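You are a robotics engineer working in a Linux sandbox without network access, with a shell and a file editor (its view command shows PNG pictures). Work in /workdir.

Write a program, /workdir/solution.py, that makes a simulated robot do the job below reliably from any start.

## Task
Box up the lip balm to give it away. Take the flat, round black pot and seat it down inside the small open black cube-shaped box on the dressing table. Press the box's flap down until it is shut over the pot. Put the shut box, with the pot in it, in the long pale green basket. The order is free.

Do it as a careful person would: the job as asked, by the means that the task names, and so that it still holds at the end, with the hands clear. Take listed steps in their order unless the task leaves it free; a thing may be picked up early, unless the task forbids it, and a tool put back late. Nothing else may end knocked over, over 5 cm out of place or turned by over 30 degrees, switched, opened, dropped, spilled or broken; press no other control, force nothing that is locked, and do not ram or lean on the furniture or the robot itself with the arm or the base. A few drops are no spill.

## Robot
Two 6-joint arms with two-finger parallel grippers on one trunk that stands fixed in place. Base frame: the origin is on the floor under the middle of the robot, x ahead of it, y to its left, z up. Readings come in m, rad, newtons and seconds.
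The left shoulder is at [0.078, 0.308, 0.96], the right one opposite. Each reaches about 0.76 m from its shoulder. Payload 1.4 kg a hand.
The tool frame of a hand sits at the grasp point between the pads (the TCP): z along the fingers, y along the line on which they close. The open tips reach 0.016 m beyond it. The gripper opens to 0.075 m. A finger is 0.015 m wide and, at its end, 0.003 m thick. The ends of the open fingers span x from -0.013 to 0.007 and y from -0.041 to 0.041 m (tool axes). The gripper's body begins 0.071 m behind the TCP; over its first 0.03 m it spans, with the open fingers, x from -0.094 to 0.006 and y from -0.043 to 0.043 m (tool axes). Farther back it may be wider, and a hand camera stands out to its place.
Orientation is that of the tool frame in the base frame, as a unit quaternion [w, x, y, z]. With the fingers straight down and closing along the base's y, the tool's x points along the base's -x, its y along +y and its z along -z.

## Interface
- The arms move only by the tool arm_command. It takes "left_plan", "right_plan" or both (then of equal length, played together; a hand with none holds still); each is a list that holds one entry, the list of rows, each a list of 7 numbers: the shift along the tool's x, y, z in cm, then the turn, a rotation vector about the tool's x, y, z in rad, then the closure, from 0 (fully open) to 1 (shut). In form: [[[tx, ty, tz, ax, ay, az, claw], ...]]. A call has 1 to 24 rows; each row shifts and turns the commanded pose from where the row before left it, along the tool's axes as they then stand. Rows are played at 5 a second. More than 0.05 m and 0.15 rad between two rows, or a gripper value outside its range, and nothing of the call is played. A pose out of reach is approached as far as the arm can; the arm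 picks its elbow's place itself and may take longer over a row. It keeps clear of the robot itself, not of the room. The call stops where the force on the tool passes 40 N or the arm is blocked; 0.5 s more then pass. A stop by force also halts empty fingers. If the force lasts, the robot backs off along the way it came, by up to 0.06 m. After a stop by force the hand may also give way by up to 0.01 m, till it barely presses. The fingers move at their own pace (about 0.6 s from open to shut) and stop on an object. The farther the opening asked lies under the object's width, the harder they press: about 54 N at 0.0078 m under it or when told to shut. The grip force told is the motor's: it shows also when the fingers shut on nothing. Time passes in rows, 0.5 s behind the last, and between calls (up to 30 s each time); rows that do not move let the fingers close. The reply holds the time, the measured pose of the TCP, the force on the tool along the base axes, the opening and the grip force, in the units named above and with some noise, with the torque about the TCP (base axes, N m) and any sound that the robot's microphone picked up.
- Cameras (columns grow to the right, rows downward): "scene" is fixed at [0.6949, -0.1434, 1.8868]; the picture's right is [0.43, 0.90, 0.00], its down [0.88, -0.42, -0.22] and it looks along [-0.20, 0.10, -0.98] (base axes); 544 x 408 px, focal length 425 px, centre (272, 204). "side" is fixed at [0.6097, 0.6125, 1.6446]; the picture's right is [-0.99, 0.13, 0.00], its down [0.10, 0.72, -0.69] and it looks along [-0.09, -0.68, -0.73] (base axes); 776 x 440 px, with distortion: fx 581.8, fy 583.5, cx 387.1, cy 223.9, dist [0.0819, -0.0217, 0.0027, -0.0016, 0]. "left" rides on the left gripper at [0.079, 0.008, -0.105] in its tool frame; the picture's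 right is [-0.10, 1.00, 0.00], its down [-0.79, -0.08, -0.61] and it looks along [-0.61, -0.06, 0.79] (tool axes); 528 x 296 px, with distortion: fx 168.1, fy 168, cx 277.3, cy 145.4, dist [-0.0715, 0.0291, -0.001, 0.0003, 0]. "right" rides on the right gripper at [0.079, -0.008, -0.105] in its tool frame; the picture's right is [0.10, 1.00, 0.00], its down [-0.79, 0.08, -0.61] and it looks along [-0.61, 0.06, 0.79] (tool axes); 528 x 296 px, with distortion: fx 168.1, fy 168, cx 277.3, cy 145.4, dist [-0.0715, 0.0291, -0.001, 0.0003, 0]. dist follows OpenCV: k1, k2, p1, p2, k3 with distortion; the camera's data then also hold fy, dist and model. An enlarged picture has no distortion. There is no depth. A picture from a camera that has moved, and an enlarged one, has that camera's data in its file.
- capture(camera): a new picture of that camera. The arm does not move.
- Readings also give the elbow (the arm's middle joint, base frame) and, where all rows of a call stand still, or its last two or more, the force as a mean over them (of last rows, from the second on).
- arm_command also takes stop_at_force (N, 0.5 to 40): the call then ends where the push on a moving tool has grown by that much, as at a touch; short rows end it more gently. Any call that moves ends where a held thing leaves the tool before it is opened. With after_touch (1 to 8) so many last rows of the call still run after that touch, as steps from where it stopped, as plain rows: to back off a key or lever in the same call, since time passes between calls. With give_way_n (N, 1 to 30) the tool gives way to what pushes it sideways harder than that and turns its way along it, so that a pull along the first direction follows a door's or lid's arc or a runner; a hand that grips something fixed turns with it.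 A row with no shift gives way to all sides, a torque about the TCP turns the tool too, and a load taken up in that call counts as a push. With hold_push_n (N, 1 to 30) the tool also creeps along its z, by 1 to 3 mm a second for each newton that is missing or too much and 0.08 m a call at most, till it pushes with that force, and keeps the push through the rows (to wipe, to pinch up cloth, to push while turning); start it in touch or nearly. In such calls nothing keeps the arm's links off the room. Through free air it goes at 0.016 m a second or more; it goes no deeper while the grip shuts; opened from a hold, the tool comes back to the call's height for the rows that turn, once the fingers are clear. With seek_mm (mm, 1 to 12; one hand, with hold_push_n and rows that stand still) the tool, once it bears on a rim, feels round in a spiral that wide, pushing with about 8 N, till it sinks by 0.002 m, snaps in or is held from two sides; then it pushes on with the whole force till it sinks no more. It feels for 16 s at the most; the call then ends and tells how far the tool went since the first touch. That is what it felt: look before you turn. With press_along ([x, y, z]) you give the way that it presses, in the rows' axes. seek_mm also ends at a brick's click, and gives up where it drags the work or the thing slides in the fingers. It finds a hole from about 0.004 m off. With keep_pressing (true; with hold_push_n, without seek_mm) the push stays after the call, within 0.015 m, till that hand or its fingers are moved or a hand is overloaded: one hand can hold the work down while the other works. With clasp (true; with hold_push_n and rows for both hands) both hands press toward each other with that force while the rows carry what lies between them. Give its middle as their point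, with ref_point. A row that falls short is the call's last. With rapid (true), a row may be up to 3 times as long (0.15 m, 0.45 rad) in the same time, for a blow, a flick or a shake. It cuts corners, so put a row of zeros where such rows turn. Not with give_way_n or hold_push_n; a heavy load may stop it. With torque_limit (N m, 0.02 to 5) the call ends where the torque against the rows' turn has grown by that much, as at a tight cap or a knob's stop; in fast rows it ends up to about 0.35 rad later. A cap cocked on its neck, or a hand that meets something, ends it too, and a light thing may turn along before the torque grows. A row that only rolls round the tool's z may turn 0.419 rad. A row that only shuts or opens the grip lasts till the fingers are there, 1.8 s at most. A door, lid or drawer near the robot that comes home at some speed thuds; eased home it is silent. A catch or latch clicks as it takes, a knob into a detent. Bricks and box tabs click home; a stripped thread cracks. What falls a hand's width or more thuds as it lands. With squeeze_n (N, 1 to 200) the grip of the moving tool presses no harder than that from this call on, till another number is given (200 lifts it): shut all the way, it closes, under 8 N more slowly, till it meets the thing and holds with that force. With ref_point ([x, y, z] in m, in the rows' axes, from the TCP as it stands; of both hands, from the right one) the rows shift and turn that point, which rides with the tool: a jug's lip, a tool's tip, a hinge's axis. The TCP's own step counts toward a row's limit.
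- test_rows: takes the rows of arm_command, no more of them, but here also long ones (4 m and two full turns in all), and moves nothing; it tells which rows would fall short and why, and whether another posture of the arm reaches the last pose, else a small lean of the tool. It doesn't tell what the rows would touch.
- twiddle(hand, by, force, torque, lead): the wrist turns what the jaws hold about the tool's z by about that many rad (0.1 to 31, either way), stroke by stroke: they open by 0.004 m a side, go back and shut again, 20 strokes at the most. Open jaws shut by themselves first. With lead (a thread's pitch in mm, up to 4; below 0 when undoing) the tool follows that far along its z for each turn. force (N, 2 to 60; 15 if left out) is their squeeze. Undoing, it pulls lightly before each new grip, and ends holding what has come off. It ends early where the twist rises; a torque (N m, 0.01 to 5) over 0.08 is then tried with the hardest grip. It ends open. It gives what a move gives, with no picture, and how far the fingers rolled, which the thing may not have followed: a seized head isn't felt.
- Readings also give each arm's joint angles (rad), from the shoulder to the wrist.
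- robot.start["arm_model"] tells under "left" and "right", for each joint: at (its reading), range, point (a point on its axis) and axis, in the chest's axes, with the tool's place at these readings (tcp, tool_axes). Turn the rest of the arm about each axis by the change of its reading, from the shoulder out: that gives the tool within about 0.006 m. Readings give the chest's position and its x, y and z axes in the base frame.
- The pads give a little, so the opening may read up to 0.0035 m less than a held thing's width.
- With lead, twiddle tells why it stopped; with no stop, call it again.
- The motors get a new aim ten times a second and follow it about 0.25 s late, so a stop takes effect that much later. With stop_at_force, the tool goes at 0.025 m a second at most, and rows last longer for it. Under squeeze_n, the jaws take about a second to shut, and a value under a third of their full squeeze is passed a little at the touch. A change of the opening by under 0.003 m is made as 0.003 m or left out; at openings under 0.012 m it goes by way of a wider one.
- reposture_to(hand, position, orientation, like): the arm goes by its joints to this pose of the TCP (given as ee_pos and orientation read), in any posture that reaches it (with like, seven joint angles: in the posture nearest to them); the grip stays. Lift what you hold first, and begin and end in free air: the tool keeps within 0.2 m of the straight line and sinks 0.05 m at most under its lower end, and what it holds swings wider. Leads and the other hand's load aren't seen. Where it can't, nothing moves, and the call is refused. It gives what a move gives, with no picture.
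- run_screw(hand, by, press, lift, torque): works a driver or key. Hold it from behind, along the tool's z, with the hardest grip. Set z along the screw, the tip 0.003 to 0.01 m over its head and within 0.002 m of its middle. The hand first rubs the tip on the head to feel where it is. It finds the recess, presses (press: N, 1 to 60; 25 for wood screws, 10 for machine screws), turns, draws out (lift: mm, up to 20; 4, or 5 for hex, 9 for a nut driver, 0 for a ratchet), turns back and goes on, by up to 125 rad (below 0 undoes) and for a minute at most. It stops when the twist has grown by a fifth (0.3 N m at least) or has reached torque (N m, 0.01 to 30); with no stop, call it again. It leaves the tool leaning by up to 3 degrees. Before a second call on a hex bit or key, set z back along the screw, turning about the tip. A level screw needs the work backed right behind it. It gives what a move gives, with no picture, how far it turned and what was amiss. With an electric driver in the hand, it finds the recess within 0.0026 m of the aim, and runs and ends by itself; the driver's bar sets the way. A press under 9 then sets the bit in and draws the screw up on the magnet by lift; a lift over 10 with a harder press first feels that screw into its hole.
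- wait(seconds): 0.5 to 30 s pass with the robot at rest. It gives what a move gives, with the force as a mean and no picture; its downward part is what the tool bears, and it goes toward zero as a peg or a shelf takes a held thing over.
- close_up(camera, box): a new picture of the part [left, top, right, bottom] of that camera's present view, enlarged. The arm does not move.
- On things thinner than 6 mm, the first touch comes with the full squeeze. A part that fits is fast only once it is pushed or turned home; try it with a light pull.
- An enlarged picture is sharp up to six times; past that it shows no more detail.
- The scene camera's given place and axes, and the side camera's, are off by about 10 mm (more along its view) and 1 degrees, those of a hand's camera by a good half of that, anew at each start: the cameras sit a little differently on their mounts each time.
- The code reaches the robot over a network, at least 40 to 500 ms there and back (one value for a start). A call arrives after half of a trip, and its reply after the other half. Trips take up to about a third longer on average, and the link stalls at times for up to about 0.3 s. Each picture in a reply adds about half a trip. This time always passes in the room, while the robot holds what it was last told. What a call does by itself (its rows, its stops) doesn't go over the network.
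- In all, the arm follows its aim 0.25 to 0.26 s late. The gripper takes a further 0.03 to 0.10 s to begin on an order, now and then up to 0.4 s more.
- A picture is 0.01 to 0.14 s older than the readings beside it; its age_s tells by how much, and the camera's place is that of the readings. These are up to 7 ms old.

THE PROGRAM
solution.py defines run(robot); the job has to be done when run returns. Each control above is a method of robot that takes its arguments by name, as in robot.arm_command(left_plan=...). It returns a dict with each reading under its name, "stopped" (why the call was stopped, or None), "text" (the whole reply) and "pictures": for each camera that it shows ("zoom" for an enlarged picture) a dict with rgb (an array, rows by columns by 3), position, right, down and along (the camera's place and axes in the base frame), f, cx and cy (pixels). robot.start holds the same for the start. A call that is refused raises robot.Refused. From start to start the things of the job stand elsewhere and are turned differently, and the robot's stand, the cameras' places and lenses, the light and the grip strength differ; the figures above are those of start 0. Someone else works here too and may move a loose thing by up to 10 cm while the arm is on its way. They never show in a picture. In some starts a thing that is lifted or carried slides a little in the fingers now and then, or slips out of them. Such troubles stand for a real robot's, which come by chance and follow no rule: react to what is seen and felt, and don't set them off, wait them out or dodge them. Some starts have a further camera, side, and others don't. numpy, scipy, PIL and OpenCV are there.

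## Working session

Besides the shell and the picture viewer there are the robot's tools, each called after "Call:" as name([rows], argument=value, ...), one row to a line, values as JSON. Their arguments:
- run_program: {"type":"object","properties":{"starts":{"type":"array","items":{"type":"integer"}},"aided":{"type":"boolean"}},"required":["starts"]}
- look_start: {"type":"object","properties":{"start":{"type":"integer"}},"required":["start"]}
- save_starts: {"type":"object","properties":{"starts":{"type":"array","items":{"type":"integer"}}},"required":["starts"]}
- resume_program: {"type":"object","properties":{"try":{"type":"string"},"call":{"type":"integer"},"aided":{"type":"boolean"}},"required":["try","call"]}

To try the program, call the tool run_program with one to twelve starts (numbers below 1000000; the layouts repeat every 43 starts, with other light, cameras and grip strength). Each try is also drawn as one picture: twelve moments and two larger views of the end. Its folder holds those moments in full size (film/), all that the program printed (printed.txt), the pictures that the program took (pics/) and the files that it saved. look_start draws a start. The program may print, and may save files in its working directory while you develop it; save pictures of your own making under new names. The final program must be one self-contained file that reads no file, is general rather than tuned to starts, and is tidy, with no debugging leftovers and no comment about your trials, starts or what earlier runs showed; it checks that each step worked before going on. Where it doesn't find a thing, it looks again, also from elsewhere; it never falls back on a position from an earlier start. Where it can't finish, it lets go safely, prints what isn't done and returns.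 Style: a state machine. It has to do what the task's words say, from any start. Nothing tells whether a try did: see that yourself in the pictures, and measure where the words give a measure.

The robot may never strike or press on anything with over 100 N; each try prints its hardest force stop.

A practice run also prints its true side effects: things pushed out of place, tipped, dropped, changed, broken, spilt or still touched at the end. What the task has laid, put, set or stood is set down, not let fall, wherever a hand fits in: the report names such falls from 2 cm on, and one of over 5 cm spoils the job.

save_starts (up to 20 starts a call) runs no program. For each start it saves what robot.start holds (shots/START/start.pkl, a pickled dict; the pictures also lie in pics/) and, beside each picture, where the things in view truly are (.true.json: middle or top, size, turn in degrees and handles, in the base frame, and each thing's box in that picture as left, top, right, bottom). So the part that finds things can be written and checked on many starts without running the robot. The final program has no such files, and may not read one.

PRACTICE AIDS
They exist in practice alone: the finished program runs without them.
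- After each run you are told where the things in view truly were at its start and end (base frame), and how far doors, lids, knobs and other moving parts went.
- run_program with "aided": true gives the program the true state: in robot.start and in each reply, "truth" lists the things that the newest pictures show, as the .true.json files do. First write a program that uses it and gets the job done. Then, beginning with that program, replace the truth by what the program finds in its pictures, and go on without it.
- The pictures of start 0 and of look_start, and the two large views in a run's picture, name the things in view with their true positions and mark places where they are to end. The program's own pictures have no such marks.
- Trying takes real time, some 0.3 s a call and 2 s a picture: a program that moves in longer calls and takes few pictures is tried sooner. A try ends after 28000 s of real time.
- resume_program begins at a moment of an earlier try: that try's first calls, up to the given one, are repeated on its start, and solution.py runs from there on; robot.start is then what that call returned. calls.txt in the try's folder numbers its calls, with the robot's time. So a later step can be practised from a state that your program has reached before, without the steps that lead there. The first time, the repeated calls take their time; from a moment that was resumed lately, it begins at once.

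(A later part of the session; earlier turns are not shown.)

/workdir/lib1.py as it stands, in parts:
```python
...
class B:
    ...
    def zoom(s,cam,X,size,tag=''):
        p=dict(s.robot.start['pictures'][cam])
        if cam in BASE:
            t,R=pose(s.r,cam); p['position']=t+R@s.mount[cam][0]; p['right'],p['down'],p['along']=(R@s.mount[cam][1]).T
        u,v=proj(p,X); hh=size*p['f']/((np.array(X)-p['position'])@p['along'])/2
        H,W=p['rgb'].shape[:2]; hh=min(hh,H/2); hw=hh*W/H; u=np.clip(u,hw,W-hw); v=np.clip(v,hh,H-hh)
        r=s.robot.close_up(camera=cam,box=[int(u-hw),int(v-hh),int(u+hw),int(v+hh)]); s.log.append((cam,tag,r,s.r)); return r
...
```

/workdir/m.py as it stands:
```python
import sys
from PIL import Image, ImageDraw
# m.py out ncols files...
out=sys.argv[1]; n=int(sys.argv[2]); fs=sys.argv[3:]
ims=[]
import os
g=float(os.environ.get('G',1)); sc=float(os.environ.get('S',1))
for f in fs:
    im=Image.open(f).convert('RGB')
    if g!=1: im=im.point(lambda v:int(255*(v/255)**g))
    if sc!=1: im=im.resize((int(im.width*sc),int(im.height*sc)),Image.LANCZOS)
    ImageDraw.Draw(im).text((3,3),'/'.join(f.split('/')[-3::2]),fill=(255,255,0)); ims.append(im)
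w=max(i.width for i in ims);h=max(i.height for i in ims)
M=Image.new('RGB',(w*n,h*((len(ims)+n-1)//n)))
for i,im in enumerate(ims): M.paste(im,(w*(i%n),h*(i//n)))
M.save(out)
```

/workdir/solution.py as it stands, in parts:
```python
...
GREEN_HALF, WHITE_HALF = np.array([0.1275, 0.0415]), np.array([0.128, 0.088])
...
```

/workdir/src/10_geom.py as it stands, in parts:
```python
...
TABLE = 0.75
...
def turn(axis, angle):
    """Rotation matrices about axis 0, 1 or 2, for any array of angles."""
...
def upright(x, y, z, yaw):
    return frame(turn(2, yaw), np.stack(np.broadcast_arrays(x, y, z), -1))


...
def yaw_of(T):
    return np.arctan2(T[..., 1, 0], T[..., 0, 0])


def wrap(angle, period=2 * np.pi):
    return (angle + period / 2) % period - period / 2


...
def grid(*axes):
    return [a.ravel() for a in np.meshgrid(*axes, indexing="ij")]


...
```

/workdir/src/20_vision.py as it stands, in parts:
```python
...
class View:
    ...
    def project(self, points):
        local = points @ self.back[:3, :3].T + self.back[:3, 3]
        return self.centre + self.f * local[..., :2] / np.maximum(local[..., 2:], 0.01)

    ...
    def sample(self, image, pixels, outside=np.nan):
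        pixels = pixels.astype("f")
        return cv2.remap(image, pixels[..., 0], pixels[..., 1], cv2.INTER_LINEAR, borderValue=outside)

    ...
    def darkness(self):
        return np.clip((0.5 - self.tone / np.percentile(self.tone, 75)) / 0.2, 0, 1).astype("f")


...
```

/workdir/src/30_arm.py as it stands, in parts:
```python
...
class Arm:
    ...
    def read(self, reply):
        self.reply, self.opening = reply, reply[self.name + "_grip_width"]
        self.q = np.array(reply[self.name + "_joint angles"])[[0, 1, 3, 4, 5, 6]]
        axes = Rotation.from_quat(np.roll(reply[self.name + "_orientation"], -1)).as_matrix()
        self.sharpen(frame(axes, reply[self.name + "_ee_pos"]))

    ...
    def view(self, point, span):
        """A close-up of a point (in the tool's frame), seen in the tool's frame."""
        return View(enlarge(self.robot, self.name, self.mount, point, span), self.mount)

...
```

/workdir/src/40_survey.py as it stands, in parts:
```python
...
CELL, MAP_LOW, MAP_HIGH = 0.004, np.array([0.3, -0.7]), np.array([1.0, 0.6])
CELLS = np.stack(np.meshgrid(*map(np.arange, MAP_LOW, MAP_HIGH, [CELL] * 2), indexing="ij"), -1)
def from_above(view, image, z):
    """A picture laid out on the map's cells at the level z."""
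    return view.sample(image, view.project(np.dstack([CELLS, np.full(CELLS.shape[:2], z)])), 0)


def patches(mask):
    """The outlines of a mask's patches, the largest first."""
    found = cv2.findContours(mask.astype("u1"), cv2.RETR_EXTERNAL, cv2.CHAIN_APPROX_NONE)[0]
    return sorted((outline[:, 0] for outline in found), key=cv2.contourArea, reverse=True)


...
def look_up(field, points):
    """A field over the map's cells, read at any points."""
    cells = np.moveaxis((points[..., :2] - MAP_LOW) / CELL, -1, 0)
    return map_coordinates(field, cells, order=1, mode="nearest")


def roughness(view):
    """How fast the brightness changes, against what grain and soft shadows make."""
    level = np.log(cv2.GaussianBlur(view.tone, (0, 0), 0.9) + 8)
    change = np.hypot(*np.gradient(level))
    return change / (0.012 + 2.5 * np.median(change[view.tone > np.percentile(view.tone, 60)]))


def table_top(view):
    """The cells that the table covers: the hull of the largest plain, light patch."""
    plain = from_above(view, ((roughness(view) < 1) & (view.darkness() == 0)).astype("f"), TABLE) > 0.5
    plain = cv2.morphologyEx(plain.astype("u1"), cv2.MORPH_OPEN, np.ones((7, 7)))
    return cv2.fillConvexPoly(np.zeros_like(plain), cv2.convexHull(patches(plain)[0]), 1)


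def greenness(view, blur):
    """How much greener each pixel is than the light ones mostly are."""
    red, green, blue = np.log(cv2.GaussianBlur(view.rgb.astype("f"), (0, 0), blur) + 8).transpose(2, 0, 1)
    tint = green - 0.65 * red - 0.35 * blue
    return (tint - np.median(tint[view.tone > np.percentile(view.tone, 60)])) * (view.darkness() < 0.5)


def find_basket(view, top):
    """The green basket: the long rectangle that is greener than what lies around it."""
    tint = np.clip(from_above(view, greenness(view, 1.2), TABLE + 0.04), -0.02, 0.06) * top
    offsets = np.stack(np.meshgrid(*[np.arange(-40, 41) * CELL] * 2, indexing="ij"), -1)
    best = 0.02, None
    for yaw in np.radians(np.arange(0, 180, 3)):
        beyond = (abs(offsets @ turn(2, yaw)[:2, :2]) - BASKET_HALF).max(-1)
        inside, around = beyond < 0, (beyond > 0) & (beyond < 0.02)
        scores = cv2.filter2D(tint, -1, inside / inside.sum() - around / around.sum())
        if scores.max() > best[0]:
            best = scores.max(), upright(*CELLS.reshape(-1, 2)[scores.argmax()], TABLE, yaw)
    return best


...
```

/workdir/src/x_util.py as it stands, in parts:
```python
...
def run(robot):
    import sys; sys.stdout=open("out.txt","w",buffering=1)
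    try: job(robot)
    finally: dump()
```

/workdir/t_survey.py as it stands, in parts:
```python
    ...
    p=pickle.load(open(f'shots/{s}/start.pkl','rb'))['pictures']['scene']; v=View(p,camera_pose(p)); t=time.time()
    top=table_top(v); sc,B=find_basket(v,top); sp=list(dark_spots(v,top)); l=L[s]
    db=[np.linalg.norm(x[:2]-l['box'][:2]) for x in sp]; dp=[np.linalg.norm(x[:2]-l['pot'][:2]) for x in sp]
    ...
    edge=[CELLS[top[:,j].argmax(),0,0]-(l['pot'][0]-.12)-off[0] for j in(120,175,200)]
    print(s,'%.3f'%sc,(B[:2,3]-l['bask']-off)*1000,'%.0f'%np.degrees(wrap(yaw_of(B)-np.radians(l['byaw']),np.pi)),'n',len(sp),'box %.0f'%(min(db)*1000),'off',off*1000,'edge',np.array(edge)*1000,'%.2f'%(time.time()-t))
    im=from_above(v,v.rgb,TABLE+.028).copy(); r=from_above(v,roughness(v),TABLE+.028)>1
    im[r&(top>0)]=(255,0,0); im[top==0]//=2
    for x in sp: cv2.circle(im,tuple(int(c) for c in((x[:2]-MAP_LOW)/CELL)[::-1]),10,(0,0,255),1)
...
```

View /tmp/a.png

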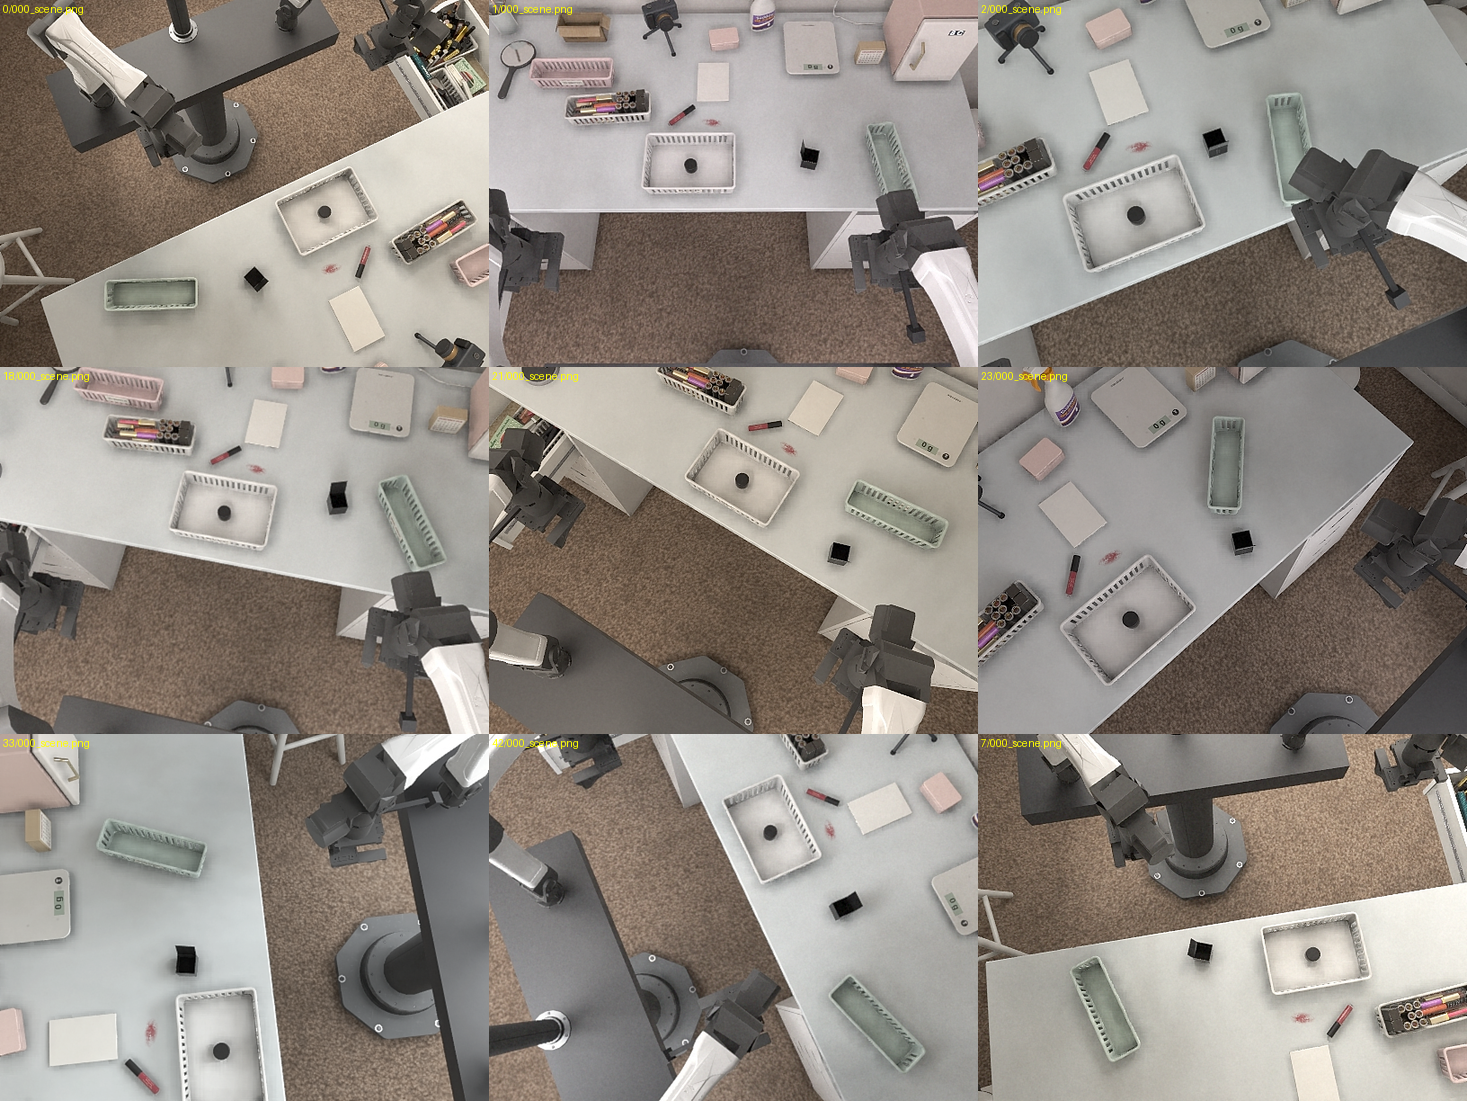

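```bash
cd /workdir && python3 - <<'EOF'
s=open('src/40_survey.py').read()
a=s.index('def table_top'); b=s.index('def greenness')
s=s[:a]+s[b:]
s=s.replace('''def find_basket(''','''def table_top(view):
    """How far each cell lies beyond the table's front edge, where floor turns to light top."""
    light = from_above(view, ((greenness(view, 1.2) > -0.07) & (view.darkness() == 0)).astype("f"), TABLE)
    ys = np.linspace(-0.4, 0.4, 100)
    xs, leans = grid(np.arange(0.35, 0.8, 0.002), np.linspace(-0.08, 0.08, 17))
    lines = np.stack(np.broadcast_arrays(xs[:, None] + leans[:, None] * ys, ys), -1)
    steps = sum(look_up(light, lines + [d, 0]) - look_up(light, lines - [d, 0]) for d in (0.003, 0.01, 0.025))
    best = steps.mean(1).argmax()
    return CELLS @ [1, -leans[best]] - xs[best]


def find_basket(''')
open('src/40_survey.py','w').write(s)
s=open('t_survey.py').read()
s=s.replace("top=table_top(v);","top=table_top(v)>0;").replace("r&(top>0)","r&top").replace("im[top==0]","im[~top]")
open('t_survey.py','w').write(s)
EOF
python3 t_survey.py
```

```text
0 0.039 [-7. -1.] 0 n 3 box 23 off [18. -8.] edge [-8. -8. -4.] 0.33
1 0.033 [53.  0.] -1 n 3 box 6 off [-4. -4.] edge [-8. -8. -8.] 0.33
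2 0.036 [12.  5.] -5 n 3 box 9 off [-2.  0.] edge [-2. -6. -6.] 0.35
3 0.041 [ 6. -1.] 1 n 3 box 12 off [-6.  2.] edge [ 0. -4. -4.] 0.36
4 0.045 [ 0. 10.] 1 n 4 box 8 off [ -6. -16.] edge [ 0. -4. -4.] 0.34
5 0.043 [-4.  1.] 0 n 3 box 16 off [18. -4.] edge [-12. -12.  -8.] 0.34
6 0.043 [7. 0.] 1 n 3 box 19 off [-4. 14.] edge [-12. -12. -12.] 0.34
7 0.037 [ 4. -3.] 0 n 2 box 28 off [-20. -14.] edge [-2. -6. -6.] 0.30
8 0.037 [21.  4.] 2 n 3 box 6 off [-10.   2.] edge [ 4.  0. -4.] 0.35
9 0.043 [-1. -3.] -1 n 3 box 18 off [4. 2.] edge [-10. -10.  -6.] 0.33
10 0.043 [-10. -13.] -2 n 3 box 6 off [20.  8.] edge [-20. -16. -12.] 0.35
11 0.045 [2. 7.] 1 n 2 box 15 off [2. 8.] edge [ 0. -4. -4.] 0.36
12 0.042 [ 2. -1.] 1 n 3 box 20 off [ -2. -14.] edge [-6. -6. -6.] 0.35
13 0.040 [ -3. -12.] 2 n 3 box 17 off [14. -4.] edge [-12. -12.  -8.] 0.39
14 0.044 [ 8. -5.] -1 n 3 box 12 off [ 0. -2.] edge [-10. -10. -10.] 0.33
15 0.043 [5. 5.] 1 n 3 box 22 off [ 4. 16.] edge [ 0. -4. -4.] 0.38
16 0.036 [ 6. -8.] 0 n 2 box 18 off [10. 14.] edge [-8. -8. -8.] 0.36
17 0.034 [ 0. -5.] -1 n 3 box 24 off [  4. -22.] edge [-20. -16. -12.] 0.38
18 0.036 [ 10. -10.] 1 n 3 box 35 off [ 12. -18.] edge [-12. -12. -12.] 0.34
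19 0.041 [-1. -1.] -1 n 2 box 11 off [  4. -12.] edge [-8. -8. -8.] 0.35
20 0.040 [ 3. -4.] -1 n 3 box 33 off [24. 14.] edge [-8. -8. -8.] 0.35
21 0.034 [6. 2.] 2 n 3 box 20 off [  8. -12.] edge [-8. -8. -8.] 0.36
22 0.041 [-3.  3.] -2 n 3 box 9 off [6. 4.] edge [-14. -10.  -6.] 0.37
23 0.044 [ 6. -6.] 0 n 3 box 22 off [-14.  30.] edge [-10. -10. -10.] 0.33
24 0.039 [ 20. 217.] 1 n 2 box 7 off [ -14. -209.] edge [10.  6.  6.] 0.35
25 0.042 [ 11. -13.] 0 n 3 box 9 off [-10.  10.] edge [-2. -6. -6.] 0.32
26 0.042 [3. 0.] -1 n 3 box 12 off [ 8. -6.] edge [-4. -4. -4.] 0.34
27 0.038 [17. -9.] 1 n 3 box 3 off [-0.  4.] edge [ -8. -12. -12.] 0.32
28 0.034 [ 0. -2.] -2 n 4 box 60 off [-54.   0.] edge [-10. -10. -10.] 0.31
29 0.037 [-4. -5.] 0 n 2 box 21 off [  4. -20.] edge [-12.  -8.  -8.] 0.32
30 0.041 [-2.  0.] -1 n 3 box 15 off [-14.   4.] edge [-18. -14. -10.] 0.32
31 0.039 [ 14. -14.] 0 n 3 box 7 off [-2.  4.] edge [-16. -12. -12.] 0.32
32 0.031 [ 17. -12.] 1 n 3 box 18 off [10. -2.] edge [-6. -6. -6.] 0.31
33 0.042 [10. -2.] 1 n 2 box 26 off [-30.  12.] edge [ 0. -4. -4.] 0.29
34 0.040 [ 7. -4.] 2 n 3 box 5 off [-2.  4.] edge [-2. -6. -6.] 0.29
35 0.045 [  1. 171.] 0 n 2 box 11 off [   2. -180.] edge [-10. -10. -10.] 0.31
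36 0.035 [-2. -9.] 0 n 2 box 13 off [-4. 12.] edge [-36. -20. -16.] 0.31
37 0.041 [-195. -169.] -2 n 2 box 28 off [212. 152.] edge [-210. -210. -210.] 0.32
38 0.031 [ 11. -18.] 1 n 2 box 29 off [ 14. -18.] edge [-4. -8. -8.] 0.35
39 0.042 [-5.  6.] -2 n 3 box 18 off [18.  2.] edge [-10.  -6.  -6.] 0.35
40 0.036 [9. 3.] 1 n 3 box 25 off [-16.  20.] edge [-2. -6. -6.] 0.36
41 0.044 [5. 1.] 0 n 2 box 23 off [24.  2.] edge [ 2. -2. -2.] 0.36
42 0.042 [ 6. -2.] -1 n 3 box 33 off [14.  4.] edge [-8. -8. -8.] 0.34
```

View /tmp/a.png

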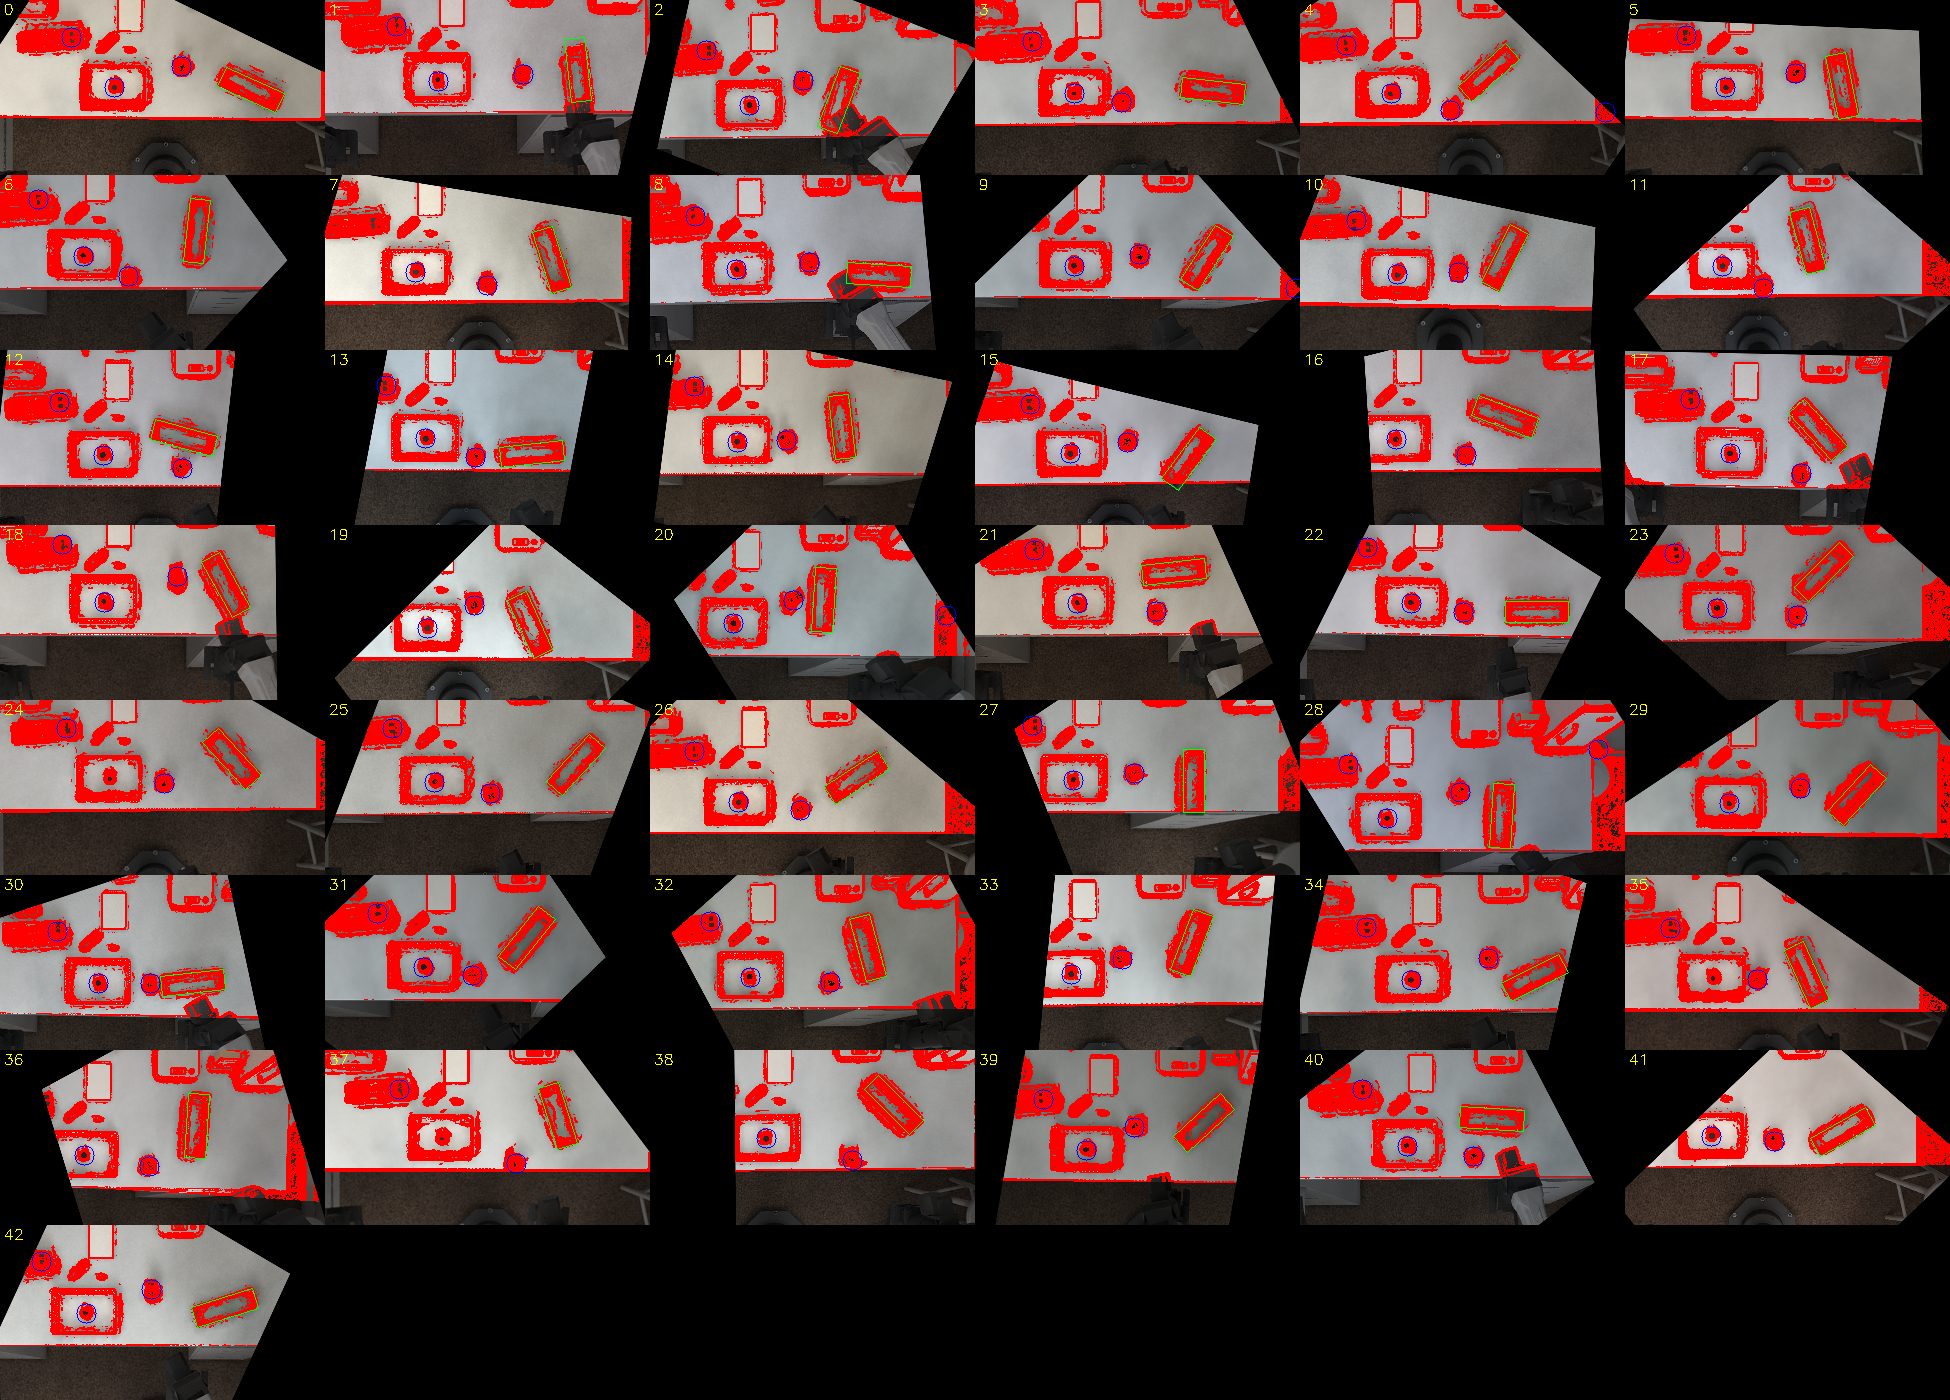

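```bash
cd /workdir && python3 - <<'EOF'
s=open('src/40_survey.py').read()
a=s.index('def find_basket'); 
s=s[:a]+'''def find_rectangle(field, half, bands):
    """Where a rectangle fits a field best. Each band (from, to, weight) runs along its sides."""
    offsets = np.stack(np.meshgrid(*[np.arange(-45, 46) * CELL] * 2, indexing="ij"), -1)
    best = -np.inf, None
    for yaw in np.radians(np.arange(0, 180, 2)):
        beyond = (abs(offsets @ turn(2, yaw)[:2, :2]) - half).max(-1)
        masks = [((beyond > low) & (beyond < high), weight) for low, high, weight in bands]
        scores = cv2.filter2D(field, -1, sum(mask * weight / mask.sum() for mask, weight in masks))
        if scores.max() > best[0]:
            best = scores.max(), upright(*CELLS.reshape(-1, 2)[scores.argmax()], TABLE, yaw)
    return best


def find_green_basket(view, top):
    tint = np.clip(from_above(view, greenness(view, 1.2), TABLE + 0.04), -0.02, 0.06) * top
    return find_rectangle(tint, GREEN_HALF, [(-1, 0, 1), (0, 0.02, -1)])


def find_white_basket(view, top):
    slots = np.clip(from_above(view, roughness(view), TABLE + 0.03), 0, 4) * top
    return find_rectangle(slots, WHITE_HALF, [(-0.018, 0.002, 1), (0.006, 0.02, -0.5), (-0.05, -0.022, -0.5)])


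def dark_spots(view, top):
    """Places on the table where something small and black stands."""
    dark = from_above(view, view.darkness(), TABLE + 0.025) > 0.25
    for patch in patches(cv2.morphologyEx(dark.astype("u1"), cv2.MORPH_OPEN, np.ones((5, 5)))):
        middle, size, _ = cv2.minAreaRect(patch)
        if 0.018 < min(size) * CELL and max(size) * CELL < 0.11 and top[round(middle[1]), round(middle[0])]:
            yield np.r_[MAP_LOW + CELL * np.array(middle[::-1]), TABLE]
'''
open('src/40_survey.py','w').write(s)
s=open('t_survey.py').read()
s=s.replace("sc,B=find_basket(v,top);","sc,B=find_green_basket(v,top); sw,W=find_white_basket(v,top);")
s=s.replace("'n',len(sp)","'W %.2f'%sw,(W[:2,3]-l['pot'][:2]-off)*1000,'%.0f'%np.degrees(wrap(yaw_of(W)-np.pi/2,np.pi)),'potlevel %.2f'%(v.sample(v.tone,v.project(sp[np.argmin(dp)]+[0,0,.025])[None,None])[0,0]/np.percentile(v.tone,75)),'n',len(sp)").replace("'edge',np.array(edge)*1000,","")
open('t_survey.py','w').write(s)
EOF
sed -i 's/^BASKET_HALF = .*/GREEN_HALF, WHITE_HALF = np.array([0.1275, 0.0415]), np.array([0.128, 0.088])/' src/10_geom.py
python3 t_survey.py
```

```text
0 0.039 [-7.  1.] 0 W 2.02 [0. 4.] 0 potlevel 0.28 n 4 box 23 off [ 18. -10.] 0.76
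1 0.033 [53.  0.] -1 W 1.72 [ 8. -2.] 0 potlevel 0.19 n 3 box 4 off [-4. -4.] 0.77
2 0.036 [14.  3.] -2 W 2.09 [4. 2.] 0 potlevel 0.19 n 3 box 9 off [-4. -2.] 0.83
3 0.041 [ 8. -3.] 1 W 1.90 [6. 0.] 0 potlevel 0.23 n 3 box 12 off [-8.  4.] 0.74
4 0.045 [ 2. 10.] 1 W 1.72 [-2.  6.] 0 potlevel 0.28 n 5 box 10 off [ -8. -16.] 0.76
5 0.043 [-4.  3.] -2 W 2.06 [4. 2.] 0 potlevel 0.26 n 3 box 16 off [18. -6.] 0.73
6 0.043 [9. 0.] -1 W 1.84 [ 2. -4.] 0 potlevel 0.19 n 3 box 15 off [-6. 14.] 0.83
7 0.038 [ 4. -1.] 2 W 1.89 [2. 2.] 0 potlevel 0.30 n 4 box 29 off [-20. -16.] 0.75
8 0.037 [19.  4.] 3 W 1.80 [6. 0.] 0 potlevel 0.19 n 3 box 8 off [-8.  2.] 0.82
9 0.043 [-1. -3.] 0 W 2.21 [6. 2.] 0 potlevel 0.22 n 2 box 18 off [4. 2.] 0.79
10 0.043 [-10. -13.] -1 W 1.49 [0. 0.] -2 potlevel 0.31 n 4 box 6 off [20.  8.] 0.79
11 0.045 [2. 7.] 0 W 1.90 [ 4. -4.] 0 potlevel 0.30 n 2 box 16 off [2. 8.] 0.77
12 0.042 [ 2. -3.] 0 W 2.24 [6. 0.] 0 potlevel 0.22 n 3 box 21 off [ -2. -12.] 0.81
13 0.040 [ -1. -10.] 2 W 2.19 [ 6. -2.] 0 potlevel 0.24 n 3 box 15 off [12. -6.] 0.78
14 0.044 [ 8. -7.] -1 W 1.96 [ 6. -2.] 0 potlevel 0.22 n 3 box 14 off [0. 0.] 0.80
15 0.043 [7. 3.] 1 W 2.20 [ 2. -2.] 0 potlevel 0.26 n 4 box 22 off [ 2. 18.] 0.71
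16 0.037 [ 6. -8.] 1 W 1.72 [ 4. -6.] 0 potlevel 0.22 n 2 box 19 off [10. 14.] 0.79
17 0.034 [ 2. -5.] -1 W 1.83 [ 2. -2.] 0 potlevel 0.19 n 4 box 23 off [  2. -22.] 0.71
18 0.036 [ 12. -10.] 1 W 1.75 [6. 2.] 0 potlevel 0.20 n 3 box 35 off [ 10. -18.] 0.74
19 0.041 [-3. -1.] -1 W 1.95 [-2.  0.] 0 potlevel 0.30 n 2 box 11 off [  6. -12.] 0.68
20 0.040 [ 3. -6.] -2 W 1.95 [ 4. -2.] 0 potlevel 0.16 n 2 box 33 off [24. 16.] 0.73
21 0.034 [8. 2.] 2 W 1.95 [6. 4.] 0 potlevel 0.22 n 3 box 21 off [  6. -12.] 0.88
22 0.041 [-5.  1.] -2 W 1.99 [4. 4.] -2 potlevel 0.22 n 3 box 9 off [8. 6.] 0.78
23 0.044 [ 8. -6.] 1 W 2.12 [ 4. -2.] 0 potlevel 0.18 n 3 box 23 off [-16.  30.] 0.75
24 0.039 [ 4. -2.] 1 W 1.83 [2. 0.] 0 potlevel 0.24 n 3 box 7 off [ 2. 10.] 0.75
25 0.042 [  9. -13.] 0 W 1.92 [4. 0.] 0 potlevel 0.25 n 3 box 9 off [-8. 10.] 0.76
26 0.042 [3. 0.] 0 W 1.81 [4. 4.] 0 potlevel 0.24 n 3 box 12 off [ 8. -6.] 0.76
27 0.038 [19. -9.] 1 W 1.99 [2. 0.] 0 potlevel 0.20 n 3 box 5 off [-2.  4.] 0.76
28 0.034 [ 2. -2.] -1 W 2.08 [ 4. -2.] 0 potlevel 0.20 n 3 box 58 off [-56.   0.] 0.86
29 0.038 [-4. -5.] -2 W 1.98 [0. 0.] 0 potlevel 0.32 n 2 box 19 off [  4. -20.] 0.71
30 0.041 [0. 0.] -1 W 2.04 [4. 0.] 0 potlevel 0.19 n 4 box 16 off [-16.   4.] 0.82
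31 0.039 [ 14. -12.] -1 W 1.78 [ 4. -6.] -2 potlevel 0.20 n 3 box 5 off [-2.  2.] 0.74
32 0.031 [ 15. -12.] 2 W 1.94 [0. 2.] 0 potlevel 0.18 n 3 box 18 off [12. -2.] 0.74
33 0.042 [4. 0.] 0 W 1.79 [ 2. -6.] 0 potlevel 0.23 n 2 box 24 off [-28.  14.] 0.72
34 0.041 [11. -8.] 1 W 2.00 [6. 2.] 0 potlevel 0.23 n 3 box 4 off [-2.  4.] 0.73
35 0.045 [-1. -7.] 0 W 1.90 [4. 0.] 0 potlevel 0.24 n 4 box 12 off [ 4. -2.] 0.70
36 0.035 [-2. -5.] -3 W 1.46 [ 4. -6.] -2 potlevel 0.20 n 3 box 14 off [-4. 12.] 0.66
37 0.041 [3. 3.] 0 W 1.77 [4. 2.] 0 potlevel 0.25 n 3 box 26 off [ 14. -20.] 0.79
38 0.030 [ 11. -18.] 0 W 2.37 [ 4. -4.] 0 potlevel 0.21 n 2 box 32 off [ 14. -18.] 0.65
39 0.043 [-5.  4.] 0 W 1.82 [6. 6.] 0 potlevel 0.22 n 4 box 15 off [18.  4.] 0.69
40 0.036 [9. 3.] 0 W 1.86 [2. 2.] 0 potlevel 0.18 n 3 box 25 off [-16.  20.] 0.63
41 0.044 [5. 3.] 0 W 1.99 [ 2. -2.] 0 potlevel 0.27 n 2 box 21 off [24.  0.] 0.69
42 0.042 [ 6. -4.] -1 W 1.74 [8. 4.] 0 potlevel 0.22 n 3 box 29 off [14.  6.] 0.68
```

```bash
cd /workdir && ls runs/011_start17 runs/011_start17/pics | tr '\n' ' '; cut -c1-150 runs/011_start17/printed.txt runs/011_start17/out.txt 2>/dev/null | grep -v nudge | head -30
```

```text
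runs/011_start17: calls.txt film film.png log.pkl m0.jpg out.txt pics printed.txt solution.py  runs/011_start17/pics: 000_left.json 000_left.png 000_right.json 000_right.png 000_scene.json 000_scene.png 000_side.json 000_side.png 125_scene.json 125_scene.png 127_zoom.json 127_zoom.png 128_scene.json 128_scene.png 129_zoom.json 129_zoom.png 132_zoom.json 132_zoom.png 133_zoom.json 133_zoom.png 136_zoom.json 136_zoom.png 138_zoom.json 138_zoom.png 140_zoom.json 140_zoom.png 143_zoom.json 143_zoom.png 145_zoom.json 145_zoom.png 147_zoom.json 147_zoom.png 156_zoom.json 156_zoom.png 158_zoom.json 158_zoom.png step 10 j4 [ 2.3  8.8 15.2  7.2 -0.2  0.9] j5 [1.2 3.6 5.9 2.6 1.  7.2] others [0.6 5.4 1.2]
step 14 j4 [12.2  7.6  0.7  8.5 12.3  9.1] j5 [5.7 6.7 2.3 0.  8.5 3.8] others [0.7 8.4 1. ]
step 20 j4 [10.4 19.2 10.6  8.6 17.2 12.3] j5 [ 9.8 10.7 10.  11.   9.2 11.5] others [0.7 5.  1.3]
ramp 10 j4 [ 8.8 11.1 17.4 13.3 20.6 14.3] j5 [ 1.7 -0.4  0.2  0.6  1.5  0.7] others [ 3.7 18.9  0.8]
ramp 14 j4 [ 6.8 11.3  6.7  8.6  9.6  0.7] j5 [1.  0.6 4.8 6.4 5.2 1.4] others [ 3.1 15.9  0.6]
ramp 20 j4 [20.6 15.4  5.2  5.2  8.9 15.7] j5 [ 4.4  6.   4.8 13.   7.6 11.4] others [ 6.5 16.7  1.6]
pulse 14 j4 [ 11.4 -10.4  -2.7   1.1  -1.8  -3.9] j5 [ 3.6 -0.1  4.6  5.4 -1.1  4.1] others [11.4 25.7  1.7]
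pulse 20 j4 [-3.   4.2 -8.8  3.1 -9.  -6.2] j5 [ 5.1  1.9 -0.6  4.9 -3.3  1.4] others [ 9.1 29.9  1.6]
pulse 28 j4 [ 0.2 -8.  -7.2 -7.4  0.  -5.5] j5 [ 3.3 -0.7  4.7  2.7  3.   2.5] others [10.2 24.6  1.3]
pulse2 11 j4 [ -5.7 -17.4 -90.3   0.2  26.5  15.1] j5 [ 1.   0.9  1.3  7.1 -3.3 -0.4] others [109.5 132.6   1.4]
pulse2 14 j4 [-15.8 -32.4  29.9  93.3   7.9  19.2] j5 [-1.6 -0.2  4.2 -0.1 -2.4 -1. ] others [73.9 95.9  1.1]
pulse2 18 j4 [-15.3 -30.1  -1.   39.5  16.4   3.8] j5 [-1.   0.   7.  -6.4  0.3 -3.2] others [49.1 75.4  1.9]
j2 20 [  0.1  25.5   8.8 -24.1  -1.4  -0.4]
j2 26 [ -1.8  25.   -6.1 -10.7  -3.1  -2.1]
j2 32 [ -1.8  26.3  -5.7 -13.5  -2.8  -0.8]
j2 20 [ -2.8  19.2  -5.  -13.1  -3.2   0.2]
j2 26 [ -0.9  23.2  -5.  -13.6  -2.4  -2. ]
j2 32 [ -0.7  28.6  -1.6 -14.7  -2.1   0.4]
j2 20 [ -2.4   8.    2.  -10.   -5.2  -2.3]
j2 26 [ -1.4  13.2   3.  -15.5  -0.8   0.6]
j2 32 [ -1.8  28.5 -12.   -6.   -2.8  -3.5]
j2 20 [-3.  18.  -4.3 -9.6 -7.1 -2.3]
j2 26 [ -1.4  25.9  -6.7 -12.8  -2.   -2.7]
j2 32 [ -0.7  25.6  -5.4 -12.5  -0.5  -0.7]
cal 195 0.826271186440678
box far 172 0.83 fl 106 [ 7.4  1.4  4.3 -0.6 -0.8 -0.8] [0.7 0.2 0.4] True creep [0. 0. 0.]
heading rel -10.458144957912818 hinge rel 0.0
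pitch 35.0
hover 221 0.99 fl 106 [-2.8  0.8 -0.6  0.1 -0.5 -0.2] [0.3 0.1 0.2] True creep [0. 0. 0.]
  truth hover [('balm pot', [0.58, 0.2, 0.764], -90.0, 0, None), ('balm box', [0.493, -0.085, 0.77], -74.0, 0, None), ('box flap', [0.518, -0.078, 0.8
```

View /workdir/runs/011_start17/m0.jpg

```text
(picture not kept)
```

View /workdir/runs/010_start4/m0.jpg

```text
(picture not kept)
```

```bash
cd /workdir && ls runs/010_start4 runs/010_start36 runs/009_start4 | tr '\n' ' '
```

```text
runs/009_start4: calls.txt film film.png log.pkl m0.jpg pics printed.txt solution.py  runs/010_start36: calls.txt film film.png log.pkl m0.jpg m1.jpg out.txt pics printed.txt solution.py  runs/010_start4: calls.txt film film.png log.pkl m0.jpg out.txt pics printed.txt solution.py 
```

View /workdir/runs/010_start36/m0.jpg

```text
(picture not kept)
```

```bash
cd /workdir && python3 - <<'EOF'
import cv2,glob,numpy as np
fs=sorted(glob.glob('runs/011_start38/pics/*zoom.png'))+sorted(glob.glob('runs/012_start5/pics/*zoom.png'))
print(len(fs))
import subprocess
subprocess.run(['python3','m.py','/tmp/a.png','4']+fs[:16],env={**__import__('os').environ,'G':'.55','S':'.7'})
EOF
```

```text
12
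```

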